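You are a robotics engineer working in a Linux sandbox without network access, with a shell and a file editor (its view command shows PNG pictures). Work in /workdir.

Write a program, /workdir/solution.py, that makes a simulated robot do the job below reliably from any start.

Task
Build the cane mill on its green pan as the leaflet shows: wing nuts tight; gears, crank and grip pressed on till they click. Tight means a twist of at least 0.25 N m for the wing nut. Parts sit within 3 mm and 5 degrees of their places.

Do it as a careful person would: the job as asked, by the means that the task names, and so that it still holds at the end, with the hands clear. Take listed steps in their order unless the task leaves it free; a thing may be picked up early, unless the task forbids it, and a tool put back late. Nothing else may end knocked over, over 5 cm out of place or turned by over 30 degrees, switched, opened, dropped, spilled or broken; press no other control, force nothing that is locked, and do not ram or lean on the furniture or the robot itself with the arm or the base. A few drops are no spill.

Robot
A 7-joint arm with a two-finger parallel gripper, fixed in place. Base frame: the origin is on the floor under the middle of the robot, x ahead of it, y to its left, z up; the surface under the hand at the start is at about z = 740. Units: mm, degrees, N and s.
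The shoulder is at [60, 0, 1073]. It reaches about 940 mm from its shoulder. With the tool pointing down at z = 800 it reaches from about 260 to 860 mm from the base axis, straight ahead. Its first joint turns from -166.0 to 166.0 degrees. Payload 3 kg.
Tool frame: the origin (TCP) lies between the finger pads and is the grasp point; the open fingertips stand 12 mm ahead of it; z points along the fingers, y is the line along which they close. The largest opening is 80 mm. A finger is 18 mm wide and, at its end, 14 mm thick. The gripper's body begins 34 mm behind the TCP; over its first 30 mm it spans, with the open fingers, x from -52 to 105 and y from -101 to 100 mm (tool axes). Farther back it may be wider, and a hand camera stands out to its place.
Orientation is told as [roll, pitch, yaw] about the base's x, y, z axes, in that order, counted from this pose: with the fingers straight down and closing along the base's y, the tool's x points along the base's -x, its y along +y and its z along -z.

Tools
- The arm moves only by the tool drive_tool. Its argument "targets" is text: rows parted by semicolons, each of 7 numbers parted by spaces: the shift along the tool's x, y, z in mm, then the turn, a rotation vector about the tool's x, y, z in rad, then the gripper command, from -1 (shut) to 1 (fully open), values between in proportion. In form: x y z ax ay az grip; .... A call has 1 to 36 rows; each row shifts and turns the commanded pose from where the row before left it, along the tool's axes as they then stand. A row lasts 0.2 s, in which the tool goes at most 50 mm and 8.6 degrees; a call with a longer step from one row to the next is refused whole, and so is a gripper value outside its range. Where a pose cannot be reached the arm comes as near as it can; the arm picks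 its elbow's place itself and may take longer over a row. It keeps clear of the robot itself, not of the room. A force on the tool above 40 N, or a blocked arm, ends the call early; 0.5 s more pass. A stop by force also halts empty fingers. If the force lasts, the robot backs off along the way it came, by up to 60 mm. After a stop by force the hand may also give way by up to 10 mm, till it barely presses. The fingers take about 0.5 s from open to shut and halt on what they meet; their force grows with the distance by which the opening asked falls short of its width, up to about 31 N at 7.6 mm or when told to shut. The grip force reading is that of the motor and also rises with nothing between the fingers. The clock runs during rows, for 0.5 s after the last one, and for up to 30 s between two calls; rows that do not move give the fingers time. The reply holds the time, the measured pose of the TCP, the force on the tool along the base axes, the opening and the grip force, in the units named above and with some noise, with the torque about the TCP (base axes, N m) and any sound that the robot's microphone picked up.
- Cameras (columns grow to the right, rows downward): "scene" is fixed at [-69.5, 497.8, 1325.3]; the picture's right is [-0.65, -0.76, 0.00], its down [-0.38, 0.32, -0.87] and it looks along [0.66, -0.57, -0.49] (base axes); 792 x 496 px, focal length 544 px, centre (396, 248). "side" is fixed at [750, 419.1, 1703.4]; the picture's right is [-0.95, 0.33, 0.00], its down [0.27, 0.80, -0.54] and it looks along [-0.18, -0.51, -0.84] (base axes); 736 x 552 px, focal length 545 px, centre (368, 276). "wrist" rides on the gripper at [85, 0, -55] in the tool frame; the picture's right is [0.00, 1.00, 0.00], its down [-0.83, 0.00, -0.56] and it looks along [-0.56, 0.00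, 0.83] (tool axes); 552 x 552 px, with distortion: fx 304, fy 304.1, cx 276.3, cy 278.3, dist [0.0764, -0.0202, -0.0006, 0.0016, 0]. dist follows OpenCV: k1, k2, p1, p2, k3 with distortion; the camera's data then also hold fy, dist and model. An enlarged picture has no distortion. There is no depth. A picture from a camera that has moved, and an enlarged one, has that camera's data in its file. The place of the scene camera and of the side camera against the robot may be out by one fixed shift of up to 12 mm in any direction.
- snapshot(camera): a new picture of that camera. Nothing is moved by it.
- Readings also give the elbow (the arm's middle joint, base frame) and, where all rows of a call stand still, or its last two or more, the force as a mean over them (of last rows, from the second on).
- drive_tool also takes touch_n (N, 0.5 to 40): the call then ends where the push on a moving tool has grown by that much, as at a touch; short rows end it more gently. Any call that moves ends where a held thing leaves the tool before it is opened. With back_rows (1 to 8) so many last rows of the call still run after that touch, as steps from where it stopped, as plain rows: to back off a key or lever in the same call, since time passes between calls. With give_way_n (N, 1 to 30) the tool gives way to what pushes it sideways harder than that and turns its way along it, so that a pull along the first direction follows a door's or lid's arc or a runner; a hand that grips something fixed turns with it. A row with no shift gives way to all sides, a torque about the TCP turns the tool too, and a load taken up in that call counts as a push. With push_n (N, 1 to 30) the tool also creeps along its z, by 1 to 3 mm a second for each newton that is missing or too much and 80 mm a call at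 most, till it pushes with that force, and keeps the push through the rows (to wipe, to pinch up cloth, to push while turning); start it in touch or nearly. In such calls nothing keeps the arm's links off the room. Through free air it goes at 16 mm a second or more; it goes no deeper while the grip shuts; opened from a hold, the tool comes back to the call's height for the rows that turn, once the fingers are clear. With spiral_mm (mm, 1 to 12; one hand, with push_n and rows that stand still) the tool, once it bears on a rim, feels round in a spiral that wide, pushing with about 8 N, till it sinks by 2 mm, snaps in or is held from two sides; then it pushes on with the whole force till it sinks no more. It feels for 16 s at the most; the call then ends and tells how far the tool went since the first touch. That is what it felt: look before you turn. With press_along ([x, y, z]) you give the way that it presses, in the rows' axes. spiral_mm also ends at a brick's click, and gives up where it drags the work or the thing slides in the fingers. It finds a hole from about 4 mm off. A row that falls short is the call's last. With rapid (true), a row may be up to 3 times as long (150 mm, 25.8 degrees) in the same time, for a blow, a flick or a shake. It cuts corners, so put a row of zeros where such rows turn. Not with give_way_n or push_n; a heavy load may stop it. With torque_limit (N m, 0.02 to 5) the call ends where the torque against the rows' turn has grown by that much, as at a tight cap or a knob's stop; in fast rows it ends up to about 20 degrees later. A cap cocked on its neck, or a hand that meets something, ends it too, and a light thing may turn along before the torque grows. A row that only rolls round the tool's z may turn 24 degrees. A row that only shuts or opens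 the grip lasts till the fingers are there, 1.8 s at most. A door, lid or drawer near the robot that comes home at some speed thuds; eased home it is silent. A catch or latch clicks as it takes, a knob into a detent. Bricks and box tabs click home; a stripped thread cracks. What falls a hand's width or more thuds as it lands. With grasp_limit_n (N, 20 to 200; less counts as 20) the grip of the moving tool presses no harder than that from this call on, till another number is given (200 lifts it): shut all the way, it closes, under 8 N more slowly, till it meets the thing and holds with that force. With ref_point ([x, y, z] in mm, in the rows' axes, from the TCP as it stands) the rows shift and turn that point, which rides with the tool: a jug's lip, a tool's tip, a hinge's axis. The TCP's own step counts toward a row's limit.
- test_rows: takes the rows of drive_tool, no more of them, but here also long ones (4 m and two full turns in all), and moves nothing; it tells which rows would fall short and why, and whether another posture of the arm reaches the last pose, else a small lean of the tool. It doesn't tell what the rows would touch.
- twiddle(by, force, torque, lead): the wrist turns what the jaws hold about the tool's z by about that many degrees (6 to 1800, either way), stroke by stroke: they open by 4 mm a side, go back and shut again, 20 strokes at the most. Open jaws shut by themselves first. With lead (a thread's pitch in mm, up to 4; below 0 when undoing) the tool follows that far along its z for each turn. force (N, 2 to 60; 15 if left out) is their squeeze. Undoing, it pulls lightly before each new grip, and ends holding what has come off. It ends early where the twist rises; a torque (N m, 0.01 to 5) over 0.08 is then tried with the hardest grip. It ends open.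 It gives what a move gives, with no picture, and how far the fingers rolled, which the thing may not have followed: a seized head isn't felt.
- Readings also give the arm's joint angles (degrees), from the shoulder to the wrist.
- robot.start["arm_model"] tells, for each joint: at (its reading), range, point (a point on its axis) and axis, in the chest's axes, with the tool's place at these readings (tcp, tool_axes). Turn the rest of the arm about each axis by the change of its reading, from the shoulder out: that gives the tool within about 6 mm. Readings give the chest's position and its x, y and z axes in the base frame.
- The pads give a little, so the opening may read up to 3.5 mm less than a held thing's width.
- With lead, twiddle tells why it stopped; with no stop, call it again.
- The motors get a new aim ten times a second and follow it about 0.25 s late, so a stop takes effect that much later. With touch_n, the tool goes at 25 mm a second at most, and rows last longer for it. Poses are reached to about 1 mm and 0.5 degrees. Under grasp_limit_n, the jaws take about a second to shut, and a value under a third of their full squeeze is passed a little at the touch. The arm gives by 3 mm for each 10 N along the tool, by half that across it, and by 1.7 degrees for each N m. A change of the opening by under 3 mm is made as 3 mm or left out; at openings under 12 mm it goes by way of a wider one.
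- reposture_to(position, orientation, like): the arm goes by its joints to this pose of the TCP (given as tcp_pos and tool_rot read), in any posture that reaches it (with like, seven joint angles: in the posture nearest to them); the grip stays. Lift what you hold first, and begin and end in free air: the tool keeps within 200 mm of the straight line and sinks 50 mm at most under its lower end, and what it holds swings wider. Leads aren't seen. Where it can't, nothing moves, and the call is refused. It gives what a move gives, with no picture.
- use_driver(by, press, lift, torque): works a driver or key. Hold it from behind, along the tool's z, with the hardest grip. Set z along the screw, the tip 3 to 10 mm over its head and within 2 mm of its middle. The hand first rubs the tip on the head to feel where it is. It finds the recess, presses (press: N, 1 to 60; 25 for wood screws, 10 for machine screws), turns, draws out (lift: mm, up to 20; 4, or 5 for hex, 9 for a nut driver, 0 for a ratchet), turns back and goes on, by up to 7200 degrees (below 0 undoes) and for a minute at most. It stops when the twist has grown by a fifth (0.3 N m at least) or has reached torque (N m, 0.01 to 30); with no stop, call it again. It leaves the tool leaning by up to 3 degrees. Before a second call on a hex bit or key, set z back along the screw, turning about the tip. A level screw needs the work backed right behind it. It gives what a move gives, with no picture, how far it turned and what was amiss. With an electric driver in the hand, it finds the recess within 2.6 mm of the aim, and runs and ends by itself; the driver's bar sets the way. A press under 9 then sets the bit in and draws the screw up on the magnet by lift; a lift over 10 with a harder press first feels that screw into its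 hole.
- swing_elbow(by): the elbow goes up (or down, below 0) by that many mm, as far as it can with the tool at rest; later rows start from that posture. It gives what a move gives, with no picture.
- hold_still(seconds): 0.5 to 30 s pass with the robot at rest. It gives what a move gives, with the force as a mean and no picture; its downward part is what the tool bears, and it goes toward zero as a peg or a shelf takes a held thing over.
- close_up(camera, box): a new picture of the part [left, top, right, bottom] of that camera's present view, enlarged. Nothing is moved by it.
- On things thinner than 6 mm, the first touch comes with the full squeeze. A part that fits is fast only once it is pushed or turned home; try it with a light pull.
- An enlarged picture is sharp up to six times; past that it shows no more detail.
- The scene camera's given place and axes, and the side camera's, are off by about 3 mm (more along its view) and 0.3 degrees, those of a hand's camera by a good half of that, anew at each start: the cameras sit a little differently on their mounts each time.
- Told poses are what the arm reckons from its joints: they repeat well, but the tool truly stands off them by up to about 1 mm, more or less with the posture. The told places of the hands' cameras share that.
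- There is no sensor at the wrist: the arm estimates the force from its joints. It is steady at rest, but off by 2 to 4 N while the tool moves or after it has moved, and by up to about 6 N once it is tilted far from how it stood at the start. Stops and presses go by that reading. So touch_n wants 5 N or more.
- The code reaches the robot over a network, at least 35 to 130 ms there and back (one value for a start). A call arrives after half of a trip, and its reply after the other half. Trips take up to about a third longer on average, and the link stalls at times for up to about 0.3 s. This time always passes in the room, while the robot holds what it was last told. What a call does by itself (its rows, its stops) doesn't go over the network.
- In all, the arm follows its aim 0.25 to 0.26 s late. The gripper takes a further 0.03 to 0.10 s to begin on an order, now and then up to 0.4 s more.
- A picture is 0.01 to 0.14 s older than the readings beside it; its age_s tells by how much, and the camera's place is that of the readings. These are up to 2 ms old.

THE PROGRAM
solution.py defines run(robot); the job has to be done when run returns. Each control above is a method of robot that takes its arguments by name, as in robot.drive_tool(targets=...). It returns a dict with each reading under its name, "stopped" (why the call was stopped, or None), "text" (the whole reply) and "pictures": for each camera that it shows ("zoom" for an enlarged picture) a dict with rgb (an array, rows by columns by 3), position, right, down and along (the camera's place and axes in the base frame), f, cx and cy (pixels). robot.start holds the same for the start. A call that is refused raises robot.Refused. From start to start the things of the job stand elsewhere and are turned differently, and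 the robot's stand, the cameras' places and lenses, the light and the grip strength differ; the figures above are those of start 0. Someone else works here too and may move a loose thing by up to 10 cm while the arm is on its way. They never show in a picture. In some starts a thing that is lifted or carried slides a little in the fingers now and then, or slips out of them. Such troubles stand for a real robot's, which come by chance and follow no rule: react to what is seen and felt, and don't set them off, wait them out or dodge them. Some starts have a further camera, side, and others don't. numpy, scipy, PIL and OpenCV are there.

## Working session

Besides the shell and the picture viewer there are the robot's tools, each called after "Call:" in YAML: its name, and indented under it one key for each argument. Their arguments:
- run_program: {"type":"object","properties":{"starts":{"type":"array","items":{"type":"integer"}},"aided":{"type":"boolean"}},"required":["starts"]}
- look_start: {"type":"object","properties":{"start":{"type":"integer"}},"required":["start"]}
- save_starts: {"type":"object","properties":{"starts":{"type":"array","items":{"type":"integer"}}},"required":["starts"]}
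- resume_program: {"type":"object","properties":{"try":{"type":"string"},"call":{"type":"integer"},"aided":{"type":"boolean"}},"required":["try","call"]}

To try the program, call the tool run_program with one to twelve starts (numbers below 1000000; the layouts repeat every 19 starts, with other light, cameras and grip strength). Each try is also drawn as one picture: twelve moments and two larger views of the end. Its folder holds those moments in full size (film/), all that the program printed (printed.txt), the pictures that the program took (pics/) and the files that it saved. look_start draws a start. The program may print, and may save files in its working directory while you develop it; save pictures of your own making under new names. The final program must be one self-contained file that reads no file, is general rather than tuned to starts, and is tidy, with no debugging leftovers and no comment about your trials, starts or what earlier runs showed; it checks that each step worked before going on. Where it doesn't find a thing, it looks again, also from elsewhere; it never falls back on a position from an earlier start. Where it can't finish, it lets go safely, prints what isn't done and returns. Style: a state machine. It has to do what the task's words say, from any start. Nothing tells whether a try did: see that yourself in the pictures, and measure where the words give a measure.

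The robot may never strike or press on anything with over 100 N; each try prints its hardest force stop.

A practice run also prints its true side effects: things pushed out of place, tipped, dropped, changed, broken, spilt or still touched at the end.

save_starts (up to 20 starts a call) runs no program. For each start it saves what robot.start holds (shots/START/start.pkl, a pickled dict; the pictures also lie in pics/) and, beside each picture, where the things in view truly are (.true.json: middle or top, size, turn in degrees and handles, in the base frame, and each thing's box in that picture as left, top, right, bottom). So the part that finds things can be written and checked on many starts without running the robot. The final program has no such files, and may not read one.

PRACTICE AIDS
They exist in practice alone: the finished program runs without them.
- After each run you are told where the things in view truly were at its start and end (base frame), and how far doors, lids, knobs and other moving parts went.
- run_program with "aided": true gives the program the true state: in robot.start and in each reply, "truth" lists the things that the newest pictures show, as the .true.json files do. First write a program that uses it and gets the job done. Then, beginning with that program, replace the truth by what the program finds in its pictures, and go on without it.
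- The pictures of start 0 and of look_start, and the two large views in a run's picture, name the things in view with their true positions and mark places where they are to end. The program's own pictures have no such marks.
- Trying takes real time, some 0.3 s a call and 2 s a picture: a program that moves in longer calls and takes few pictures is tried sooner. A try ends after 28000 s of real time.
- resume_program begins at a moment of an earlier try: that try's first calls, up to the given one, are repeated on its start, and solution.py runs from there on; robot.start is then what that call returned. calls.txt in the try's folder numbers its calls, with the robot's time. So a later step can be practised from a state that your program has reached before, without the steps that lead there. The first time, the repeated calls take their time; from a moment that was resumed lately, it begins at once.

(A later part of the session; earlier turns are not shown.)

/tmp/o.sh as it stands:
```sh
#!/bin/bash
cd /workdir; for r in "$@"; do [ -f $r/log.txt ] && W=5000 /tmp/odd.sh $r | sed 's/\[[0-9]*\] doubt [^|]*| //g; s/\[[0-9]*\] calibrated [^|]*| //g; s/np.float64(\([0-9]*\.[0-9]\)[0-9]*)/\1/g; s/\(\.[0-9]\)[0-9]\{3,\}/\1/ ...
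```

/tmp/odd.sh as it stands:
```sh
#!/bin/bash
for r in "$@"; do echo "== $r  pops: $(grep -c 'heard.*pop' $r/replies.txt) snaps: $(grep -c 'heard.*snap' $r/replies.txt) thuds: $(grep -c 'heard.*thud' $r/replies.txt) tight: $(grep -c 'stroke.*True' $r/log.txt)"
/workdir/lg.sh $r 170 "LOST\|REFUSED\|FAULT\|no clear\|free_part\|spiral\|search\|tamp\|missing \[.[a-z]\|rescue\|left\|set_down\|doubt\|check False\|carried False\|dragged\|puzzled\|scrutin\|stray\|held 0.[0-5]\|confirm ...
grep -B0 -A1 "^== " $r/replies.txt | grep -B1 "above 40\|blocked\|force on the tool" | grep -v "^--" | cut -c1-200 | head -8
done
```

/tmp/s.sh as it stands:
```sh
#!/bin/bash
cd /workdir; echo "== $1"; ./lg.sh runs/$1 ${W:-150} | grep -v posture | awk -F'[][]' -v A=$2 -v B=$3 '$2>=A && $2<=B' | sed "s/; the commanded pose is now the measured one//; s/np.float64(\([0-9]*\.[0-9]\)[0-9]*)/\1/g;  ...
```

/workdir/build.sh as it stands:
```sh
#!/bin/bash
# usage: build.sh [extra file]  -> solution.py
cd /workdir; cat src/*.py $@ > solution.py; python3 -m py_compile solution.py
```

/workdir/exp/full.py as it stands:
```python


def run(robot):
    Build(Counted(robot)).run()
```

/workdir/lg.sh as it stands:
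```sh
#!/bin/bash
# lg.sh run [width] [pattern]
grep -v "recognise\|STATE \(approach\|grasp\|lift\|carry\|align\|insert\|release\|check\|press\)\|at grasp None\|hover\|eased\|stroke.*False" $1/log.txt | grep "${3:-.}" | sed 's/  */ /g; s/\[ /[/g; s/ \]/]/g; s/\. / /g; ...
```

Call:
resume_program:
  try: "033_start63"
  call: 86
  aided: true

```text
start 63: the program ran to its end; ended at 1236 s after 682 calls; force stops 0; side effects: none; picture: runs/038_start63/film.png
truly, at the start (base frame, mm): side roller middle [429.0, 312.0, 810.0], turned 85.0 degrees; side roller middle [757.0, 131.0, 810.0], turned -13.0 degrees; drive roller middle [756.0, 215.0, 822.0], turned 103.0 degrees; spacer sleeve middle [558.0, 394.0, 796.0], turned -107.0 degrees; spacer sleeve middle [534.0, 318.0, 796.0], turned -107.0 degrees; mill bridge middle [827.0, -321.0, 750.0], turned -74.0 degrees; juice strainer middle [698.0, 562.0, 756.0], turned -126.0 degrees; wing nut middle [436.0, 383.0, 751.0], turned -45.0 degrees; wing nut middle [599.0, 575.0, 751.0], turned 130.0 degrees; brass gear middle [622.0, -439.0, 754.0], turned 59.0 degrees; steel gear middle [380.0, -283.0, 752.0], turned 142.0 degrees; steel gear middle [539.0, -259.0, 752.0], turned -148.0 degrees; mill crank middle [519.0, -128.0, 752.0], turned 116.0 degrees; crank grip middle [440.0, -180.0, 754.0], turned 13.0 degrees
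truly, at the end (base frame, mm): side roller middle [632.0, 106.0, 852.0], turned 18.0 degrees; side roller middle [632.0, -6.0, 852.0], turned -154.0 degrees; drive roller middle [632.0, 49.0, 865.0], turned -178.0 degrees; spacer sleeve middle [632.0, -75.0, 828.0], turned -90.0 degrees; spacer sleeve middle [633.0, 175.0, 828.0], turned 75.0 degrees; mill bridge middle [632.0, 50.0, 886.0], turned 90.0 degrees; juice strainer middle [560.0, 50.0, 786.0], turned -171.0 degrees; wing nut middle [632.0, 175.0, 907.0], turned -11.0 degrees; wing nut middle [632.0, -75.0, 907.0], turned 119.0 degrees; brass gear middle [633.0, 49.0, 911.0], turned 49.0 degrees; steel gear middle [632.0, 106.0, 910.0], turned -126.0 degrees; steel gear middle [632.0, -7.0, 910.0], turned -101.0 degrees; mill crank middle [632.0, -5.0, 947.0], turned -90.0 degrees; crank grip middle [632.0, -62.0, 966.0], turned -57.0 degrees
Done.
```

```bash
cd /workdir; W=170 /tmp/s.sh 038_start63 80 200 | head -80
```

```text
== 038_start63
[86] improvise strainer
[89] confirm bridge 0.83 0 [0.8 -0.2 0.4] 0.21
[89] choose bridge
[91] confirm bridge 0.84 0 [0.1 0 0.1] 0.02
[92] move 5.74 False grasp at [1.1 0 18.8] w 46 tilt [22.6] at [827.3 -320.8 749]
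[95] confirm bridge 0.85 0 [-0.3 0.6 0.1] 0.07
[99] width 45.9 46 36.3 [1.2 -0.7 1.6]
[101] held 0.84 [-0.2 0.7 -0.3] [0 0.1 0.1]
[105] carried True False tilt [22.5] 45.6 None
[105] set_down bridge
[106] held 0.84 [-0.1 -0.1 0.1] [0 -0.1 0]
[108] set down stopped in row 6: 0.32 [1.5 0 1]
[108] leave bridge
[110] watch bridge
[113] confirm bridge 0.86 0 [0.3 0.5 0.5] 0.05
[113] watched True 0 0.0 [0.01]
[113] begin_step bridge
[113] locate_seat strainer
[113] choose strainer
[116] confirm strainer 0.92 0 [-0.2 0.4 0.3] 0.19
[116] holes 0.4 0.95
[117] improvise strainer
[120] confirm bridge 0.85 0 [0.3 -0.2 0.3] 0.16
[120] rake bridge grasp at [81.5 0 18.6] tilt [29.8]
[124] confirm bridge 0.83 0 [-0.4 0.3 0.1] 0.31
[128] width 45.9 46 35.9 [1.6 -0.3 0.7]
[130] held 0.83 [-0.5 0.1 0] [0 0.2 0.2]
[130] rake strainer
[138] raked None [2.2 1.3 -1.6] 6 [687.6 610.2 738.5]
[140] held 0.83 [0 0.1 -0.1] [0 -0.1 0]
[146] carried True False tilt [30.1] 45.9 None
[146] set_down strainer
[147] held 0.83 [0.1 -0.1 -0.2] [0 -0.1 0]
[149] set down stopped in row 6: -0.07 [1.1 -0.1 1.9]
[149] leave strainer
[151] watch strainer
[153] confirm bridge 0.86 0 [0.4 -0.1 0.4] 0.09
[153] watched True None 0.0 [0.07]
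[153] choose strainer
[156] confirm strainer 0.92 0 [10.5 0 0.2] 0.7
[156] holes 0.41 1.0
[157] move 3.18 True grasp at [-1.5 -1 27.4] w 42 tilt [37.6] at [698.1 610.3 754.7]
[161] confirm strainer 0.93 0 [-0.3 -0.2 0] 0.09
[161] holes 0.4 1.0
[165] width 41.2 42 36.3 [1.2 1 -0.4]
[167] held 0.9 [-0.2 -0.3 -0.2] [-0.1 0 0.1]
[171] carried True True tilt [37.6] 41.2 None
[172] held 0.94 [0 0 -0.2] [-0.1 0 0.2]
[177] held 0.91 [-0.1 0.1 -0.1] [-0.2 0.3 0.1]
[177] inserted stopped in row 6: 0.78 0.47 0.25 [1.2 -0.3 2.4] [-0.1 0.2 -0.1] []
[183] confirm strainer 0.93 0 [-0.4 -0.1 0.5] 0.06
[183] holes 0.44 1.0
[183] check True 0.41 0.53 0.03 False
[183] begin_step strainer
[183] locate_seat drive roller
[183] choose drive roller
[186] confirm drive roller 0.86 0 [-0.1 0.3 0.4] 0.55
[187] move 0.01 True grasp at [0 0 143] w 16 tilt [0.1] at [756.3 215.9 822.1]
[191] confirm drive roller 0.89 0 [-0.1 -0.9 -0.1] 1.27
[195] width 15.8 16 35.8 [-0.5 0.3 0.1]
[197] held 0.84 [0.3 0.3 -0.6] [0.2 0 0.6]
```

```bash
cd /workdir; ./build.sh exp/devlog.py exp/full.py; du -sh runs; df -h . | tail -1
```

```text
9.0G	runs
/dev/vda        252G   11G   71G  14% /
```

Call:
run_program:
  starts: [76,77,78,79,80,82,83,84,85,86,87,88]
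  aided: true

```text
start 76: the program ran to its end; ended at 1055 s after 699 calls; force stops 0; side effects: none; picture: runs/039_start76/film.png
truly, at the start (base frame, mm): side roller middle [791.0, 204.0, 810.0], turned -142.0 degrees; side roller middle [760.0, -29.0, 810.0], turned -33.0 degrees; drive roller middle [717.0, 63.0, 822.0], turned 119.0 degrees; spacer sleeve middle [606.0, 293.0, 796.0], turned -78.0 degrees; spacer sleeve middle [622.0, 215.0, 796.0], turned -78.0 degrees; mill bridge middle [701.0, -474.0, 750.0], turned -97.0 degrees; juice strainer middle [443.0, 120.0, 756.0], turned -113.0 degrees; wing nut middle [404.0, 269.0, 751.0], turned -48.0 degrees; wing nut middle [464.0, -109.0, 751.0], turned -134.0 degrees; brass gear middle [420.0, -386.0, 754.0], turned -168.0 degrees; steel gear middle [412.0, -490.0, 752.0], turned 95.0 degrees; steel gear middle [558.0, -641.0, 752.0], turned -70.0 degrees; mill crank middle [480.0, -239.0, 752.0], turned 108.0 degrees; crank grip middle [596.0, -458.0, 754.0], turned -101.0 degrees
truly, at the end (base frame, mm): side roller middle [632.0, -156.0, 852.0], turned -9.0 degrees; side roller middle [632.0, -44.0, 852.0], turned 105.0 degrees; drive roller middle [632.0, -100.0, 865.0], turned -90.0 degrees; spacer sleeve middle [632.0, -225.0, 828.0], turned 126.0 degrees; spacer sleeve middle [632.0, 26.0, 828.0], turned -111.0 degrees; mill bridge middle [632.0, -100.0, 886.0], turned 90.0 degrees; juice strainer middle [561.0, -100.0, 786.0], turned -169.0 degrees; wing nut middle [632.0, -225.0, 907.0], turned -88.0 degrees; wing nut middle [632.0, 25.0, 907.0], turned 121.0 degrees; brass gear middle [633.0, -101.0, 911.0], turned -56.0 degrees; steel gear middle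 [632.0, -44.0, 910.0], turned 139.0 degrees; steel gear middle [632.0, -156.0, 910.0], turned 106.0 degrees; mill crank middle [633.0, -155.0, 947.0], turned -89.0 degrees; crank grip middle [634.0, -212.0, 966.0], turned -160.0 degrees
Done.

start 77: the program ran to its end; ended at 1199 s after 769 calls; force stops 0; side effects: none; picture: runs/039_start77/film.png
truly, at the start (base frame, mm): side roller middle [573.0, 569.0, 810.0], turned -25.0 degrees; side roller middle [734.0, 490.0, 810.0], turned -81.0 degrees; drive roller middle [353.0, 356.0, 822.0], turned 14.0 degrees; spacer sleeve middle [528.0, 474.0, 796.0], turned -89.0 degrees; spacer sleeve middle [529.0, 394.0, 796.0], turned -89.0 degrees; mill bridge middle [715.0, -315.0, 750.0], turned -88.0 degrees; juice strainer middle [402.0, 171.0, 756.0], turned 153.0 degrees; wing nut middle [740.0, 354.0, 751.0], turned -128.0 degrees; wing nut middle [696.0, 11.0, 751.0], turned 135.0 degrees; brass gear middle [526.0, -302.0, 754.0], turned -124.0 degrees; steel gear middle [350.0, -222.0, 752.0], turned -138.0 degrees; steel gear middle [626.0, -467.0, 752.0], turned -117.0 degrees; mill crank middle [341.0, -75.0, 752.0], turned 57.0 degrees; crank grip middle [718.0, -88.0, 754.0], turned 96.0 degrees
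truly, at the end (base frame, mm): side roller middle [582.0, 106.0, 852.0], turned 168.0 degrees; side roller middle [582.0, -6.0, 852.0], turned -68.0 degrees; drive roller middle [582.0, 50.0, 865.0], turned 60.0 degrees; spacer sleeve middle [582.0, -75.0, 828.0], turned -84.0 degrees; spacer sleeve middle [582.0, 175.0, 828.0], turned 74.0 degrees; mill bridge middle [582.0, 50.0, 886.0], turned 90.0 degrees; juice strainer middle [511.0, 50.0, 786.0], turned 137.0 degrees; wing nut middle [582.0, -75.0, 907.0], turned -45.0 degrees; wing nut middle [582.0, 175.0, 907.0], turned 55.0 degrees; brass gear middle [583.0, 49.0, 911.0], turned 40.0 degrees; steel gear middle [583.0, 106.0, 910.0], turned -25.0 degrees; steel gear middle [582.0, -6.0, 910.0], turned 171.0 degrees; mill crank middle [583.0, -5.0, 947.0], turned -90.0 degrees; crank grip middle [583.0, -62.0, 966.0], turned -7.0 degrees
Done.

start 78: the program ran to its end; ended at 1119 s after 708 calls; force stops 1, the hardest at 40 N; side effects: none; picture: runs/039_start78/film.png
truly, at the start (base frame, mm): side roller middle [575.0, 561.0, 810.0], turned -66.0 degrees; side roller middle [757.0, 240.0, 767.0], turned -93.0 degrees; drive roller middle [796.0, 302.0, 822.0], turned 164.0 degrees; spacer sleeve middle [562.0, 425.0, 796.0], turned -90.0 degrees; spacer sleeve middle [562.0, 345.0, 796.0], turned -90.0 degrees; mill bridge middle [651.0, -479.0, 750.0], turned 62.0 degrees; juice strainer middle [448.0, 428.0, 756.0], turned 46.0 degrees; wing nut middle [691.0, 129.0, 751.0], turned 3.0 degrees; wing nut middle [730.0, 78.0, 751.0], turned -133.0 degrees; brass gear middle [447.0, -222.0, 754.0], turned 90.0 degrees; steel gear middle [356.0, -414.0, 752.0],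 turned 147.0 degrees; steel gear middle [386.0, -35.0, 752.0], turned -129.0 degrees; mill crank middle [707.0, -61.0, 752.0], turned 68.0 degrees; crank grip middle [636.0, -192.0, 754.0], turned -106.0 degrees
truly, at the end (base frame, mm): side roller middle [582.0, -56.0, 852.0], turned 22.0 degrees; side roller middle [582.0, 56.0, 852.0], turned 126.0 degrees; drive roller middle [582.0, 0.0, 865.0], turned -31.0 degrees; spacer sleeve middle [582.0, -125.0, 828.0], turned 154.0 degrees; spacer sleeve middle [582.0, 125.0, 828.0], turned 143.0 degrees; mill bridge middle [582.0, 0.0, 886.0], turned -90.0 degrees; juice strainer middle [512.0, 0.0, 786.0], turned 23.0 degrees; wing nut middle [582.0, 125.0, 907.0], turned 148.0 degrees; wing nut middle [582.0, -125.0, 907.0], turned 49.0 degrees; brass gear middle [582.0, 0.0, 911.0], turned 172.0 degrees; steel gear middle [582.0, 55.0, 910.0], turned -90.0 degrees; steel gear middle [386.0, -35.0, 752.0], turned -129.0 degrees; mill crank middle [707.0, -61.0, 752.0], turned 68.0 degrees; crank grip middle [636.0, -192.0, 754.0], turned -106.0 degrees
Not done: steel gear, crank, grip

start 79: the program ran to its end; ended at 979 s after 659 calls; force stops 0; side effects: none; picture: runs/039_start79/film.png
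truly, at the start (base frame, mm): side roller middle [536.0, 558.0, 810.0], turned 119.0 degrees; side roller middle [822.0, 397.0, 810.0], turned 133.0 degrees; drive roller middle [785.0, 93.0, 822.0], turned -59.0 degrees; spacer sleeve middle [617.0, 460.0, 796.0], turned -100.0 degrees; spacer sleeve middle [602.0, 382.0, 796.0], turned -100.0 degrees; mill bridge middle [701.0, -282.0, 750.0], turned -94.0 degrees; juice strainer middle [470.0, 258.0, 756.0], turned -143.0 degrees; wing nut middle [400.0, 201.0, 751.0], turned -141.0 degrees; wing nut middle [528.0, 419.0, 751.0], turned 108.0 degrees; brass gear middle [469.0, -416.0, 754.0], turned 171.0 degrees; steel gear middle [502.0, -137.0, 752.0], turned -14.0 degrees; steel gear middle [463.0, 6.0, 752.0], turned 18.0 degrees; mill crank middle [812.0, -310.0, 752.0], turned 72.0 degrees; crank grip middle [393.0, -286.0, 754.0], turned -81.0 degrees
truly, at the end (base frame, mm): side roller middle [632.0, 156.0, 852.0], turned 105.0 degrees; side roller middle [632.0, 44.0, 852.0], turned -117.0 degrees; drive roller middle [632.0, 100.0, 865.0], turned -3.0 degrees; spacer sleeve middle [633.0, -25.0, 828.0], turned 110.0 degrees; spacer sleeve middle [632.0, 225.0, 828.0], turned 86.0 degrees; mill bridge middle [632.0, 100.0, 886.0], turned -90.0 degrees; juice strainer middle [561.0, 100.0, 786.0], turned 50.0 degrees; wing nut middle [632.0, 225.0, 907.0], turned -113.0 degrees; wing nut middle [632.0, -25.0, 907.0], turned -19.0 degrees; brass gear middle [633.0, 99.0, 911.0], turned -25.0 degrees; steel gear middle [633.0, 44.0, 910.0], turned -56.0 degrees; steel gear middle [632.0, 156.0, 910.0], turned 74.0 degrees; mill crank middle [632.0, 45.0, 947.0], turned -90.0 degrees; crank grip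 middle [632.0, -12.0, 966.0], turned -40.0 degrees
Done.

start 80: the program ran to its end; ended at 997 s after 637 calls; force stops 0; side effects: none; picture: runs/039_start80/film.png
truly, at the start (base frame, mm): side roller middle [556.0, 315.0, 810.0], turned 91.0 degrees; side roller middle [444.0, 128.0, 810.0], turned 146.0 degrees; drive roller middle [758.0, 226.0, 822.0], turned -47.0 degrees; spacer sleeve middle [610.0, 527.0, 796.0], turned -91.0 degrees; spacer sleeve middle [609.0, 447.0, 796.0], turned -91.0 degrees; mill bridge middle [685.0, -242.0, 750.0], turned -85.0 degrees; juice strainer middle [409.0, 295.0, 756.0], turned 20.0 degrees; wing nut middle [563.0, 627.0, 751.0], turned 146.0 degrees; wing nut middle [726.0, 122.0, 751.0], turned 166.0 degrees; brass gear middle [594.0, -321.0, 754.0], turned 174.0 degrees; steel gear middle [777.0, 34.0, 752.0], turned 24.0 degrees; steel gear middle [482.0, -14.0, 752.0], turned -66.0 degrees; mill crank middle [582.0, -170.0, 761.0], turned -106.0 degrees; crank grip middle [470.0, -132.0, 754.0], turned 78.0 degrees
truly, at the end (base frame, mm): side roller middle [632.0, 44.0, 852.0], turned -68.0 degrees; side roller middle [632.0, 156.0, 852.0], turned 164.0 degrees; drive roller middle [632.0, 100.0, 865.0], turned -177.0 degrees; spacer sleeve middle [631.0, -25.0, 828.0], turned 22.0 degrees; spacer sleeve middle [631.0, 225.0, 828.0], turned 55.0 degrees; mill bridge middle [632.0, 100.0, 886.0], turned 90.0 degrees; juice strainer middle [562.0, 100.0, 786.0], turned 94.0 degrees; wing nut middle [632.0, -25.0, 907.0], turned -128.0 degrees; wing nut middle [632.0, 225.0, 907.0], turned 170.0 degrees; brass gear middle [633.0, 99.0, 911.0], turned -24.0 degrees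; steel gear middle [633.0, 44.0, 910.0], turned 8.0 degrees; steel gear middle [632.0, 157.0, 910.0], turned 73.0 degrees; mill crank middle [632.0, 45.0, 947.0], turned -90.0 degrees; crank grip middle [632.0, -11.0, 967.0], turned -42.0 degrees
Done.

start 82: the program ran to its end; ended at 1384 s after 929 calls; force stops 0; side effects: none; picture: runs/039_start82/film.png
truly, at the start (base frame, mm): side roller middle [429.0, 312.0, 810.0], turned 85.0 degrees; side roller middle [757.0, 131.0, 810.0], turned -13.0 degrees; drive roller middle [756.0, 215.0, 822.0], turned 103.0 degrees; spacer sleeve middle [558.0, 394.0, 796.0], turned -107.0 degrees; spacer sleeve middle [534.0, 318.0, 796.0], turned -107.0 degrees; mill bridge middle [827.0, -321.0, 750.0], turned -74.0 degrees; juice strainer middle [698.0, 562.0, 756.0], turned -126.0 degrees; wing nut middle [436.0, 383.0, 751.0], turned -45.0 degrees; wing nut middle [599.0, 575.0, 751.0], turned 130.0 degrees; brass gear middle [622.0, -439.0, 754.0], turned 59.0 degrees; steel gear middle [380.0, -283.0, 752.0], turned 142.0 degrees; steel gear middle [539.0, -259.0, 752.0], turned -148.0 degrees; mill crank middle [519.0, -128.0, 752.0], turned 116.0 degrees; crank grip middle [440.0, -180.0, 754.0], turned 13.0 degrees; peg board middle [546.0, 356.0, 754.0], turned -107.0 degrees
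truly, at the end (base frame, mm): side roller middle [632.0, 106.0, 852.0], turned 99.0 degrees; side roller middle [632.0, -6.0, 852.0], turned 159.0 degrees; drive roller middle [632.0, 50.0, 865.0], turned -143.0 degrees; spacer sleeve middle [632.0, -75.0, 828.0], turned 101.0 degrees; spacer sleeve middle [632.0, 175.0, 828.0], turned 84.0 degrees; mill bridge middle [632.0, 51.0, 886.0], turned -90.0 degrees; juice strainer middle [562.0, 50.0, 786.0], turned 50.0 degrees; wing nut middle [632.0, 175.0, 907.0], turned 3.0 degrees; wing nut middle [632.0, -75.0, 907.0], turned 125.0 degrees; brass gear middle [632.0, 51.0, 911.0], turned 76.0 degrees; steel gear middle [632.0, 106.0, 910.0], turned 106.0 degrees; steel gear middle [633.0, -6.0, 910.0], turned 42.0 degrees; mill crank middle [633.0, -33.0, 942.0], turned 90.0 degrees; crank grip middle [440.0, -180.0, 754.0], turned 13.0 degrees
Not done: crank, grip

start 83: the program ran to its end; ended at 1196 s after 809 calls; force stops 0; side effects: none; picture: runs/039_start83/film.png
truly, at the start (base frame, mm): side roller middle [478.0, 389.0, 810.0], turned -116.0 degrees; side roller middle [724.0, -4.0, 810.0], turned -9.0 degrees; drive roller middle [714.0, 124.0, 822.0], turned 14.0 degrees; spacer sleeve middle [572.0, 333.0, 796.0], turned -93.0 degrees; spacer sleeve middle [567.0, 253.0, 796.0], turned -93.0 degrees; mill bridge middle [697.0, -429.0, 750.0], turned 113.0 degrees; juice strainer middle [843.0, 339.0, 756.0], turned 124.0 degrees; wing nut middle [364.0, 96.0, 751.0], turned 173.0 degrees; wing nut middle [376.0, 37.0, 751.0], turned 72.0 degrees; brass gear middle [327.0, -312.0, 754.0], turned 151.0 degrees; steel gear middle [376.0, -66.0, 752.0], turned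 -40.0 degrees; steel gear middle [358.0, -196.0, 752.0], turned 22.0 degrees; mill crank middle [706.0, -177.0, 752.0], turned 39.0 degrees; crank grip middle [506.0, -474.0, 754.0], turned 5.0 degrees; peg board middle [569.0, 293.0, 754.0], turned -93.0 degrees
truly, at the end (base frame, mm): side roller middle [582.0, 56.0, 852.0], turned -42.0 degrees; side roller middle [582.0, -56.0, 852.0], turned -170.0 degrees; drive roller middle [582.0, -1.0, 865.0], turned 107.0 degrees; spacer sleeve middle [582.0, -125.0, 828.0], turned -78.0 degrees; spacer sleeve middle [582.0, 125.0, 828.0], turned -58.0 degrees; mill bridge middle [582.0, 0.0, 886.0], turned 90.0 degrees; juice strainer middle [511.0, 0.0, 786.0], turned -56.0 degrees; wing nut middle [582.0, -125.0, 907.0], turned 141.0 degrees; wing nut middle [582.0, 125.0, 907.0], turned -23.0 degrees; brass gear middle [582.0, -1.0, 911.0], turned 172.0 degrees; steel gear middle [582.0, 56.0, 910.0], turned -90.0 degrees; steel gear middle [582.0, -56.0, 910.0], turned 9.0 degrees; mill crank middle [582.0, -55.0, 946.0], turned -90.0 degrees; crank grip middle [582.0, -112.0, 966.0], turned -10.0 degrees
Done.

start 84: the program ran to its end; ended at 1095 s after 744 calls; force stops 0; side effects: none; picture: runs/039_start84/film.png
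truly, at the start (base frame, mm): side roller middle [481.0, 407.0, 810.0], turned 62.0 degrees; side roller middle [802.0, 323.0, 810.0], turned -121.0 degrees; drive roller middle [703.0, 479.0, 822.0], turned -120.0 degrees; spacer sleeve middle [560.0, 424.0, 796.0], turned -90.0 degrees; spacer sleeve middle [561.0, 344.0, 796.0], turned -90.0 degrees; mill bridge middle [616.0, -360.0, 750.0], turned 102.0 degrees; juice strainer middle [718.0, 125.0, 756.0], turned 38.0 degrees; wing nut middle [481.0, 249.0, 751.0], turned -129.0 degrees; wing nut middle [332.0, 224.0, 751.0], turned -127.0 degrees; brass gear middle [339.0, -444.0, 754.0], turned -28.0 degrees; steel gear middle [444.0, -193.0, 752.0], turned -8.0 degrees; steel gear middle [484.0, -296.0, 752.0], turned -177.0 degrees; mill crank middle [349.0, -16.0, 752.0], turned 118.0 degrees; crank grip middle [719.0, -368.0, 754.0], turned -113.0 degrees
truly, at the end (base frame, mm): side roller middle [582.0, 56.0, 852.0], turned -24.0 degrees; side roller middle [583.0, -56.0, 852.0], turned -12.0 degrees; drive roller middle [582.0, -1.0, 865.0], turned 36.0 degrees; spacer sleeve middle [582.0, -125.0, 828.0], turned 147.0 degrees; spacer sleeve middle [582.0, 125.0, 828.0], turned 91.0 degrees; mill bridge middle [582.0, -1.0, 886.0], turned -90.0 degrees; juice strainer middle [511.0, 0.0, 786.0], turned 60.0 degrees; wing nut middle [582.0, 125.0, 907.0], turned 71.0 degrees; wing nut middle [582.0, -125.0, 907.0], turned 138.0 degrees; brass gear middle [583.0, -1.0, 911.0], turned 43.0 degrees; steel gear middle [582.0, 56.0, 910.0], turned 73.0 degrees; steel gear middle [582.0, -56.0, 910.0], turned -156.0 degrees; mill crank middle [583.0, -56.0, 946.0], turned -90.0 degrees; crank grip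 middle [583.0, -113.0, 966.0], turned -25.0 degrees
Done.

start 85: the program ran to its end; ended at 1205 s after 832 calls; force stops 1, the hardest at 40 N; side effects: none; picture: runs/039_start85/film.png
truly, at the start (base frame, mm): side roller middle [756.0, 462.0, 767.0], turned -83.0 degrees; side roller middle [727.0, 81.0, 810.0], turned -57.0 degrees; drive roller middle [766.0, 329.0, 822.0], turned -7.0 degrees; spacer sleeve middle [536.0, 395.0, 796.0], turned -98.0 degrees; spacer sleeve middle [525.0, 315.0, 796.0], turned -98.0 degrees; mill bridge middle [643.0, -384.0, 750.0], turned -88.0 degrees; juice strainer middle [327.0, 90.0, 756.0], turned 18.0 degrees; wing nut middle [357.0, 342.0, 751.0], turned -140.0 degrees; wing nut middle [436.0, 291.0, 751.0], turned -153.0 degrees; brass gear middle [426.0, -274.0, 754.0], turned 85.0 degrees; steel gear middle [696.0, -97.0, 752.0], turned 100.0 degrees; steel gear middle [400.0, -389.0, 752.0], turned 64.0 degrees; mill crank middle [286.0, -115.0, 752.0], turned -108.0 degrees; crank grip middle [761.0, -297.0, 754.0], turned -168.0 degrees
truly, at the end (base frame, mm): side roller middle [582.0, -56.0, 852.0], turned 98.0 degrees; side roller middle [582.0, 56.0, 852.0], turned 170.0 degrees; drive roller middle [582.0, -1.0, 865.0], turned 118.0 degrees; spacer sleeve middle [582.0, -125.0, 828.0], turned -159.0 degrees; spacer sleeve middle [582.0, 125.0, 828.0], turned -140.0 degrees; mill bridge middle [582.0, 0.0, 886.0], turned -90.0 degrees; juice strainer middle [512.0, 0.0, 786.0], turned 14.0 degrees; wing nut middle [582.0, -125.0, 907.0], turned -99.0 degrees; wing nut middle [582.0, 125.0, 907.0], turned 72.0 degrees; brass gear middle [582.0, -1.0, 911.0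], turned 171.0 degrees; steel gear middle [583.0, -56.0, 910.0], turned 8.0 degrees; steel gear middle [582.0, 57.0, 910.0], turned 140.0 degrees; mill crank middle [582.0, -55.0, 946.0], turned -90.0 degrees; crank grip middle [582.0, -112.0, 966.0], turned -31.0 degrees
Done.

start 86: the program ran to its end; ended at 1419 s after 861 calls; force stops 0; side effects: none; picture: runs/039_start86/film.png
truly, at the start (base frame, mm): side roller middle [817.0, 267.0, 810.0], turned 162.0 degrees; side roller middle [847.0, 404.0, 767.0], turned 92.0 degrees; drive roller middle [800.0, 13.0, 822.0], turned -107.0 degrees; spacer sleeve middle [541.0, 414.0, 796.0], turned -67.0 degrees; spacer sleeve middle [572.0, 340.0, 796.0], turned -67.0 degrees; mill bridge middle [754.0, -339.0, 750.0], turned -87.0 degrees; juice strainer middle [780.0, 181.0, 756.0], turned -86.0 degrees; wing nut middle [656.0, 264.0, 751.0], turned 4.0 degrees; wing nut middle [805.0, 103.0, 751.0], turned 52.0 degrees; brass gear middle [483.0, -288.0, 754.0], turned -105.0 degrees; steel gear middle [596.0, -412.0, 752.0], turned -94.0 degrees; steel gear middle [872.0, -339.0, 752.0], turned 77.0 degrees; mill crank middle [464.0, 10.0, 752.0], turned -165.0 degrees; crank grip middle [833.0, -122.0, 754.0], turned -43.0 degrees
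truly, at the end (base frame, mm): side roller middle [682.0, 56.0, 852.0], turned 61.0 degrees; side roller middle [682.0, -56.0, 852.0], turned 150.0 degrees; drive roller middle [682.0, 0.0, 865.0], turned -7.0 degrees; spacer sleeve middle [682.0, -125.0, 828.0], turned 94.0 degrees; spacer sleeve middle [682.0, 126.0, 828.0], turned -79.0 degrees; mill bridge middle [683.0, 0.0, 886.0], turned 90.0 degrees; juice strainer middle [611.0, 0.0, 786.0], turned 162.0 degrees; wing nut middle [682.0, 125.0, 907.0], turned 135.0 degrees; wing nut middle [682.0, -125.0, 907.0], turned 49.0 degrees; brass gear middle [682.0, 0.0, 911.0], turned -126.0 degrees; steel gear middle [682.0, 56.0, 910.0], turned -154.0 degrees; steel gear middle [572.0, -240.0, 752.0], turned 108.0 degrees; mill crank middle [464.0, 10.0, 752.0], turned -165.0 degrees; crank grip middle [833.0, -122.0, 754.0], turned -43.0 degrees
Not done: steel gear, crank, grip

start 87: the program ran to its end; ended at 1161 s after 790 calls; force stops 0; side effects: none; picture: runs/039_start87/film.png
truly, at the start (base frame, mm): side roller middle [548.0, 320.0, 810.0], turned 111.0 degrees; side roller middle [898.0, 317.0, 810.0], turned -171.0 degrees; drive roller middle [532.0, -32.0, 822.0], turned 85.0 degrees; spacer sleeve middle [725.0, 346.0, 796.0], turned -94.0 degrees; spacer sleeve middle [719.0, 266.0, 796.0], turned -94.0 degrees; mill bridge middle [829.0, -430.0, 750.0], turned 87.0 degrees; juice strainer middle [580.0, 204.0, 756.0], turned -6.0 degrees; wing nut middle [634.0, 186.0, 751.0], turned -97.0 degrees; wing nut middle [563.0, 98.0, 751.0], turned -117.0 degrees; brass gear middle [506.0, -134.0, 754.0], turned -178.0 degrees; steel gear middle [699.0,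 -322.0, 752.0], turned -165.0 degrees; steel gear middle [513.0, -460.0, 752.0], turned 139.0 degrees; mill crank middle [868.0, -106.0, 752.0], turned 71.0 degrees; crank grip middle [620.0, -488.0, 754.0], turned -101.0 degrees
truly, at the end (base frame, mm): side roller middle [732.0, 6.0, 852.0], turned -158.0 degrees; side roller middle [732.0, -106.0, 852.0], turned -115.0 degrees; drive roller middle [732.0, -50.0, 865.0], turned 6.0 degrees; spacer sleeve middle [732.0, -175.0, 828.0], turned -104.0 degrees; spacer sleeve middle [732.0, 75.0, 828.0], turned 112.0 degrees; mill bridge middle [732.0, -50.0, 886.0], turned -90.0 degrees; juice strainer middle [661.0, -50.0, 786.0], turned 97.0 degrees; wing nut middle [732.0, -175.0, 907.0], turned -127.0 degrees; wing nut middle [732.0, 75.0, 907.0], turned -142.0 degrees; brass gear middle [732.0, -51.0, 911.0], turned -123.0 degrees; steel gear middle [731.0, 6.0, 910.0], turned 172.0 degrees; steel gear middle [733.0, -106.0, 910.0], turned -58.0 degrees; mill crank middle [732.0, -104.0, 947.0], turned -90.0 degrees; crank grip middle [733.0, -161.0, 967.0], turned -104.0 degrees
Done.

start 88: the program ran to its end; ended at 1494 s after 891 calls; force stops 0; side effects: none; picture: runs/039_start88/film.png
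truly, at the start (base frame, mm): side roller middle [889.0, 326.0, 810.0], turned -139.0 degrees; side roller middle [574.0, 154.0, 768.0], turned -63.0 degrees; drive roller middle [777.0, -96.0, 822.0], turned 48.0 degrees; spacer sleeve middle [520.0, 259.0, 796.0], turned -66.0 degrees; spacer sleeve middle [548.0, 207.0, 800.0], turned -79.0 degrees; mill bridge middle [489.0, -423.0, 750.0], turned -99.0 degrees; juice strainer middle [772.0, 65.0, 756.0], turned -36.0 degrees; wing nut middle [632.0, 260.0, 751.0], turned 99.0 degrees; wing nut middle [499.0, 388.0, 751.0], turned 175.0 degrees; brass gear middle [753.0, -535.0, 754.0], turned -29.0 degrees; steel gear middle [687.0, -372.0, 752.0], turned 174.0 degrees; steel gear middle [393.0, -99.0, 752.0], turned 176.0 degrees; mill crank middle [741.0, -268.0, 752.0], turned 25.0 degrees; crank grip middle [627.0, -547.0, 754.0], turned 151.0 degrees; peg board middle [536.0, 223.0, 754.0], turned -65.0 degrees
truly, at the end (base frame, mm): side roller middle [632.0, -106.0, 852.0], turned -2.0 degrees; side roller middle [632.0, 6.0, 852.0], turned -92.0 degrees; drive roller middle [632.0, -50.0, 865.0], turned 55.0 degrees; spacer sleeve middle [632.0, 76.0, 828.0], turned -35.0 degrees; spacer sleeve middle [632.0, -175.0, 828.0], turned -79.0 degrees; mill bridge middle [632.0, -50.0, 886.0], turned -90.0 degrees; juice strainer middle [561.0, -50.0, 786.0], turned -82.0 degrees; wing nut middle [632.0, -175.0, 907.0], turned 136.0 degrees; wing nut middle [632.0, 75.0, 907.0], turned -113.0 degrees; brass gear middle [632.0, -51.0, 911.0], turned 141.0 degrees; steel gear middle [632.0, -107.0, 910.0], turned -57.0 degrees; steel gear middle [633.0, 6.0, 910.0], turned -25.0 degrees; mill crank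 middle [633.0, -105.0, 946.0], turned -90.0 degrees; crank grip middle [633.0, -162.0, 966.0], turned -49.0 degrees
Done.
```

```bash
cd /workdir; for n in 78 82 86; do W=1500 /tmp/o.sh runs/039_start$n; done
```

```text
== runs/039_start78  pops: 0 snaps: 2 thuds: 0 tight: 2
[135] set_down side roller | [573] c steel gear 0.41 | [576] c steel gear 0.34 | [576] search steel gear | [581] c steel gear 0.44 | [583] c steel gear 0.33 | [583] search steel gear | [588] c steel gear 0.41 | [590] c steel gear 0.33 | [590] search steel gear | [595] c steel gear 0.46 | [603] scrutinised steel gear 0.3 0.24 (3.6, 11.8) | [606] c steel gear 0.35 | [608] c steel gear 0.42 | [610] c steel gear 0.33 | [610] search steel gear | [615] c steel gear 0.41 | [617] c steel gear 0.37 | [617] search steel gear | [622] c steel gear 0.42 | [624] c steel gear 0.34 | [624] search steel gear | [629] c steel gear 0.42 | [631] c steel gear 0.36 | [631] search steel gear | [636] c steel gear 0.42 | [638] c steel gear 0.34 | [638] search steel gear | [643] c steel gear 0.44 | [646] c steel gear 0.36 | [646] search steel gear | [651] c steel gear 0.42 | [653] c steel gear 0.34 | [653] search steel gear | [658] c steel gear 0.42 | [660] c steel gear 0.33 | [660] search steel gear | [665] c steel gear 0.41 | [667] c steel gear 0.32 | [667] search steel gear | [672] c steel gear 0.42 | [674] c steel gear 0.33 | [674] search steel gear | [680] c steel gear 0.44 | [682] c steel gear 0.37 | [682] search steel gear | [687] c steel gear 0.41 | [689] c steel gear 0.33 | [689] search steel gear | [694] c steel gear 0.42 | [696] c steel gear 0.34 | [696] search steel gear | [701] c steel gear 0.45 | [703] c steel gear 0.35 | [703] search steel gear | [706] give_up steel gear | 
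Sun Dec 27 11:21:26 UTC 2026
== runs/039_start82  pops: 0 snaps: 3 thuds: 0 tight: 2
[73] scrutinised strainer 0.87 0.87 (0.0, 0.3) | [624] set_down crank | [646] LOST slip 0.0 [509.6 -106.3 826.3] | [648] search crank | [672] LOST slip 0.0 [482.1 -58.3 991.4] | [674] search crank | [687] c crank 0.42 | [689] c crank 0.21 | [689] search crank | [708] scrutinised crank 0.24 0.4 (34.2, 13.9) | [711] c crank 0.38 | [713] c crank 0.45 | [723] scrutinised crank 0.23 0.44 (35.8, 18.8) | [728] c crank 0.39 | [731] c crank 0.4 | [733] c crank 0.35 | [733] search crank | [742] c crank 0.43 | [747] c crank 0.36 | [747] search crank | [756] c crank 0.44 | [761] c crank 0.33 | [761] search crank | [770] c crank 0.46 | [779] scrutinised crank 0.2 0.46 (35.1, 13.4) | [786] at grasp stopped in row 3 | [790] c crank 0.49 | [799] scrutinised crank 0.45 0.45 (0.0, 0.0) | [802] c crank 0.48 | [806] at grasp stopped in row 3 | [810] c crank 0.49 | [819] scrutinised crank 0.41 0.42 (0.6, 6.4) | [829] held 0.52 [0.7 0.9 -0.3] [-0.1 0.3 0] | [834] held 0.59 [0.1 -0.1 -0.2] [0 0.2 0] | [847] c crank 0.4 | [849] c crank 0.46 | [849] tamp crank | [850] c crank 0.49 | [850] tamp crank | [853] c crank 0.49 | [860] scrutinised crank 0.43 0.46 (1.5, 5.8) | [872] scrutinised crank 0.4 0.43 (4.3, 8.9) | [878] c crank 0.49 | [886] scrutinised crank 0.39 0.4 (3.0, 4.3) | [899] scrutinised crank 0.37 0.4 (2.7, 2.5) | [911] scrutinised crank 0.37 0.42 (3.0, 4.8) | [923] scrutinised crank 0.38 0.41 (2.9, 2.8) | [926] give_up crank | 
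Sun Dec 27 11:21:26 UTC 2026
== runs/039_start86  pops: 0 snaps: 2 thuds: 1 tight: 2
[28] left wing nut [656.2 266.3 751.2] | [71] search strainer | [145] LOST slip 0.0 [633.1 175.7 906.6] | [147] search side roller | [170] REFUSED reposture_to it found no way there; nothing moved [680 65 1135] [38 10 -22 104 134 -24 -118] | [173] REFUSED reposture_to it found no way there; nothing moved [546 48 996] [112 39 -92 145 128 9 -80] | [174] REFUSED reposture_to it found no way there; nothing moved [680 65 945] [77 47 -66 119 139 11 -90] | [187] no clear route -2.05 | [192] REFUSED reposture_to it found no way there; nothing moved [693 61 1130] [24 12 -8 101 134 -25 -126] | [233] set_down side roller | [271] left wing nut [655.6 265.4 751.7] | [272] search sleeve | [337] at grasp stopped in row 5 | [342] c bridge 0.18 | [344] c bridge 0.08 | [344] search bridge | [356] scrutinised bridge 0.71 0.71 (0.1, 0.4) | [408] free_part wing nut | [415] free_part wing nut | [416] spiral | [629] LOST slip 0.0 [496 -252.8 790.7] | [631] search brass gear | [723] LOST slip 0.0 [579.3 -234.6 957.5] | [725] search steel gear | [730] c steel gear 0.38 | [732] c steel gear 0.22 | [732] search steel gear | [738] c steel gear 0.37 | [740] c steel gear 0.22 | [740] search steel gear | [745] c steel gear 0.38 | [747] c steel gear 0.23 | [747] search steel gear | [752] c steel gear 0.37 | [754] c steel gear 0.22 | [754] search steel gear | [760] c steel gear 0.38 | [762] c steel gear 0.22 | [762] search steel gear | [768] c steel gear 0.35 | [770] c steel gear 0.23 | [770] search steel ge
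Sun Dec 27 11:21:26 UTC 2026
```

```bash
cd /workdir; cat /tmp/o1.py; W=130 /tmp/s.sh 039_start78 570 582; W=130 /tmp/s.sh 039_start86 720 740; grep -h "recognise" runs/039_start78/log.txt | tail -3;  grep -h "recognise" runs/039_start86/log.txt | tail -3; python3 /tmp/o1.py 039_start78:573,576,579 039_start86:728,730,732
```

```text
import sys; sys.path.insert(0,'/tmp'); from c import *
ims=[]
for a in sys.argv[1:]:
    run,calls=a.split(':'); run='runs/'+run
    for c in map(int,calls.split(',')):
        b=before(run,c); p=shot(run,c,b)
        things=[t for t in b.scene.things if not t.fitted and p.shows(p.project(t.middle))]
        im=overlay(p,[(t.shape,t.pose) for t in things]); cv2.putText(im,'%s %d'%(run[5:],c),(5,30),0,1,(0,0,255),2); ims.append(im)
mont(ims,min(4,len(ims)),450)
== 039_start78
[570] confirm side roller 0.88 0 [0.4 0.5 -0.3] 1.29
[570] shaft [-0.9 0.8]
[570] choose steel gear
[573] confirm steel gear 0.41 0 [0.3 0.3 -0.1] 1.12
[576] confirm steel gear 0.34 0 [-2 -9 -0.1] 0.12
[576] search steel gear
[579] missing []
[579] choose steel gear
[581] confirm steel gear 0.44 0 [0.2 -0.2 -0.1] 0.23
== 039_start86
[723] carried False True tilt [45] 0.0 stopped in row 1: the held thing left the tool
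[723] recover steel gear
[723] LOST stopped in row 1: the held thing left the tool 0.0 [579.3 -234.6 957.5]
[725] search steel gear
[728] missing []
[728] choose steel gear
[730] confirm steel gear 0.38 0 [0 -0.3 -0.1] 0.08
[732] confirm steel gear 0.22 0 [-0.4 0.5 0] 7.18
[732] search steel gear
[736] missing []
[736] choose steel gear
[738] confirm steel gear 0.37 0 [0.8 -0.7 -0.1] 0.1
[740] confirm steel gear 0.22 0 [0.1 0.2 0.1] 7.12
[740] search steel gear
[692 1086s]   recognise steel gear 0.97 0.56 [387. -35. 753.] 1.0
[699 1098s]   recognise steel gear 0.96 0.54 [386. -34. 753.] 1.0
[706 1111s]   recognise steel gear 0.97 0.56 [387. -35. 753.] 1.0
[840 1377s]   recognise steel gear 0.98 0.57 [ 573. -240.  753.] 1.0
[847 1392s]   recognise steel gear 0.98 0.57 [ 573. -240.  753.] 1.0
[854 1407s]   recognise steel gear 0.97 0.56 [ 573. -240.  753.] 1.0
```

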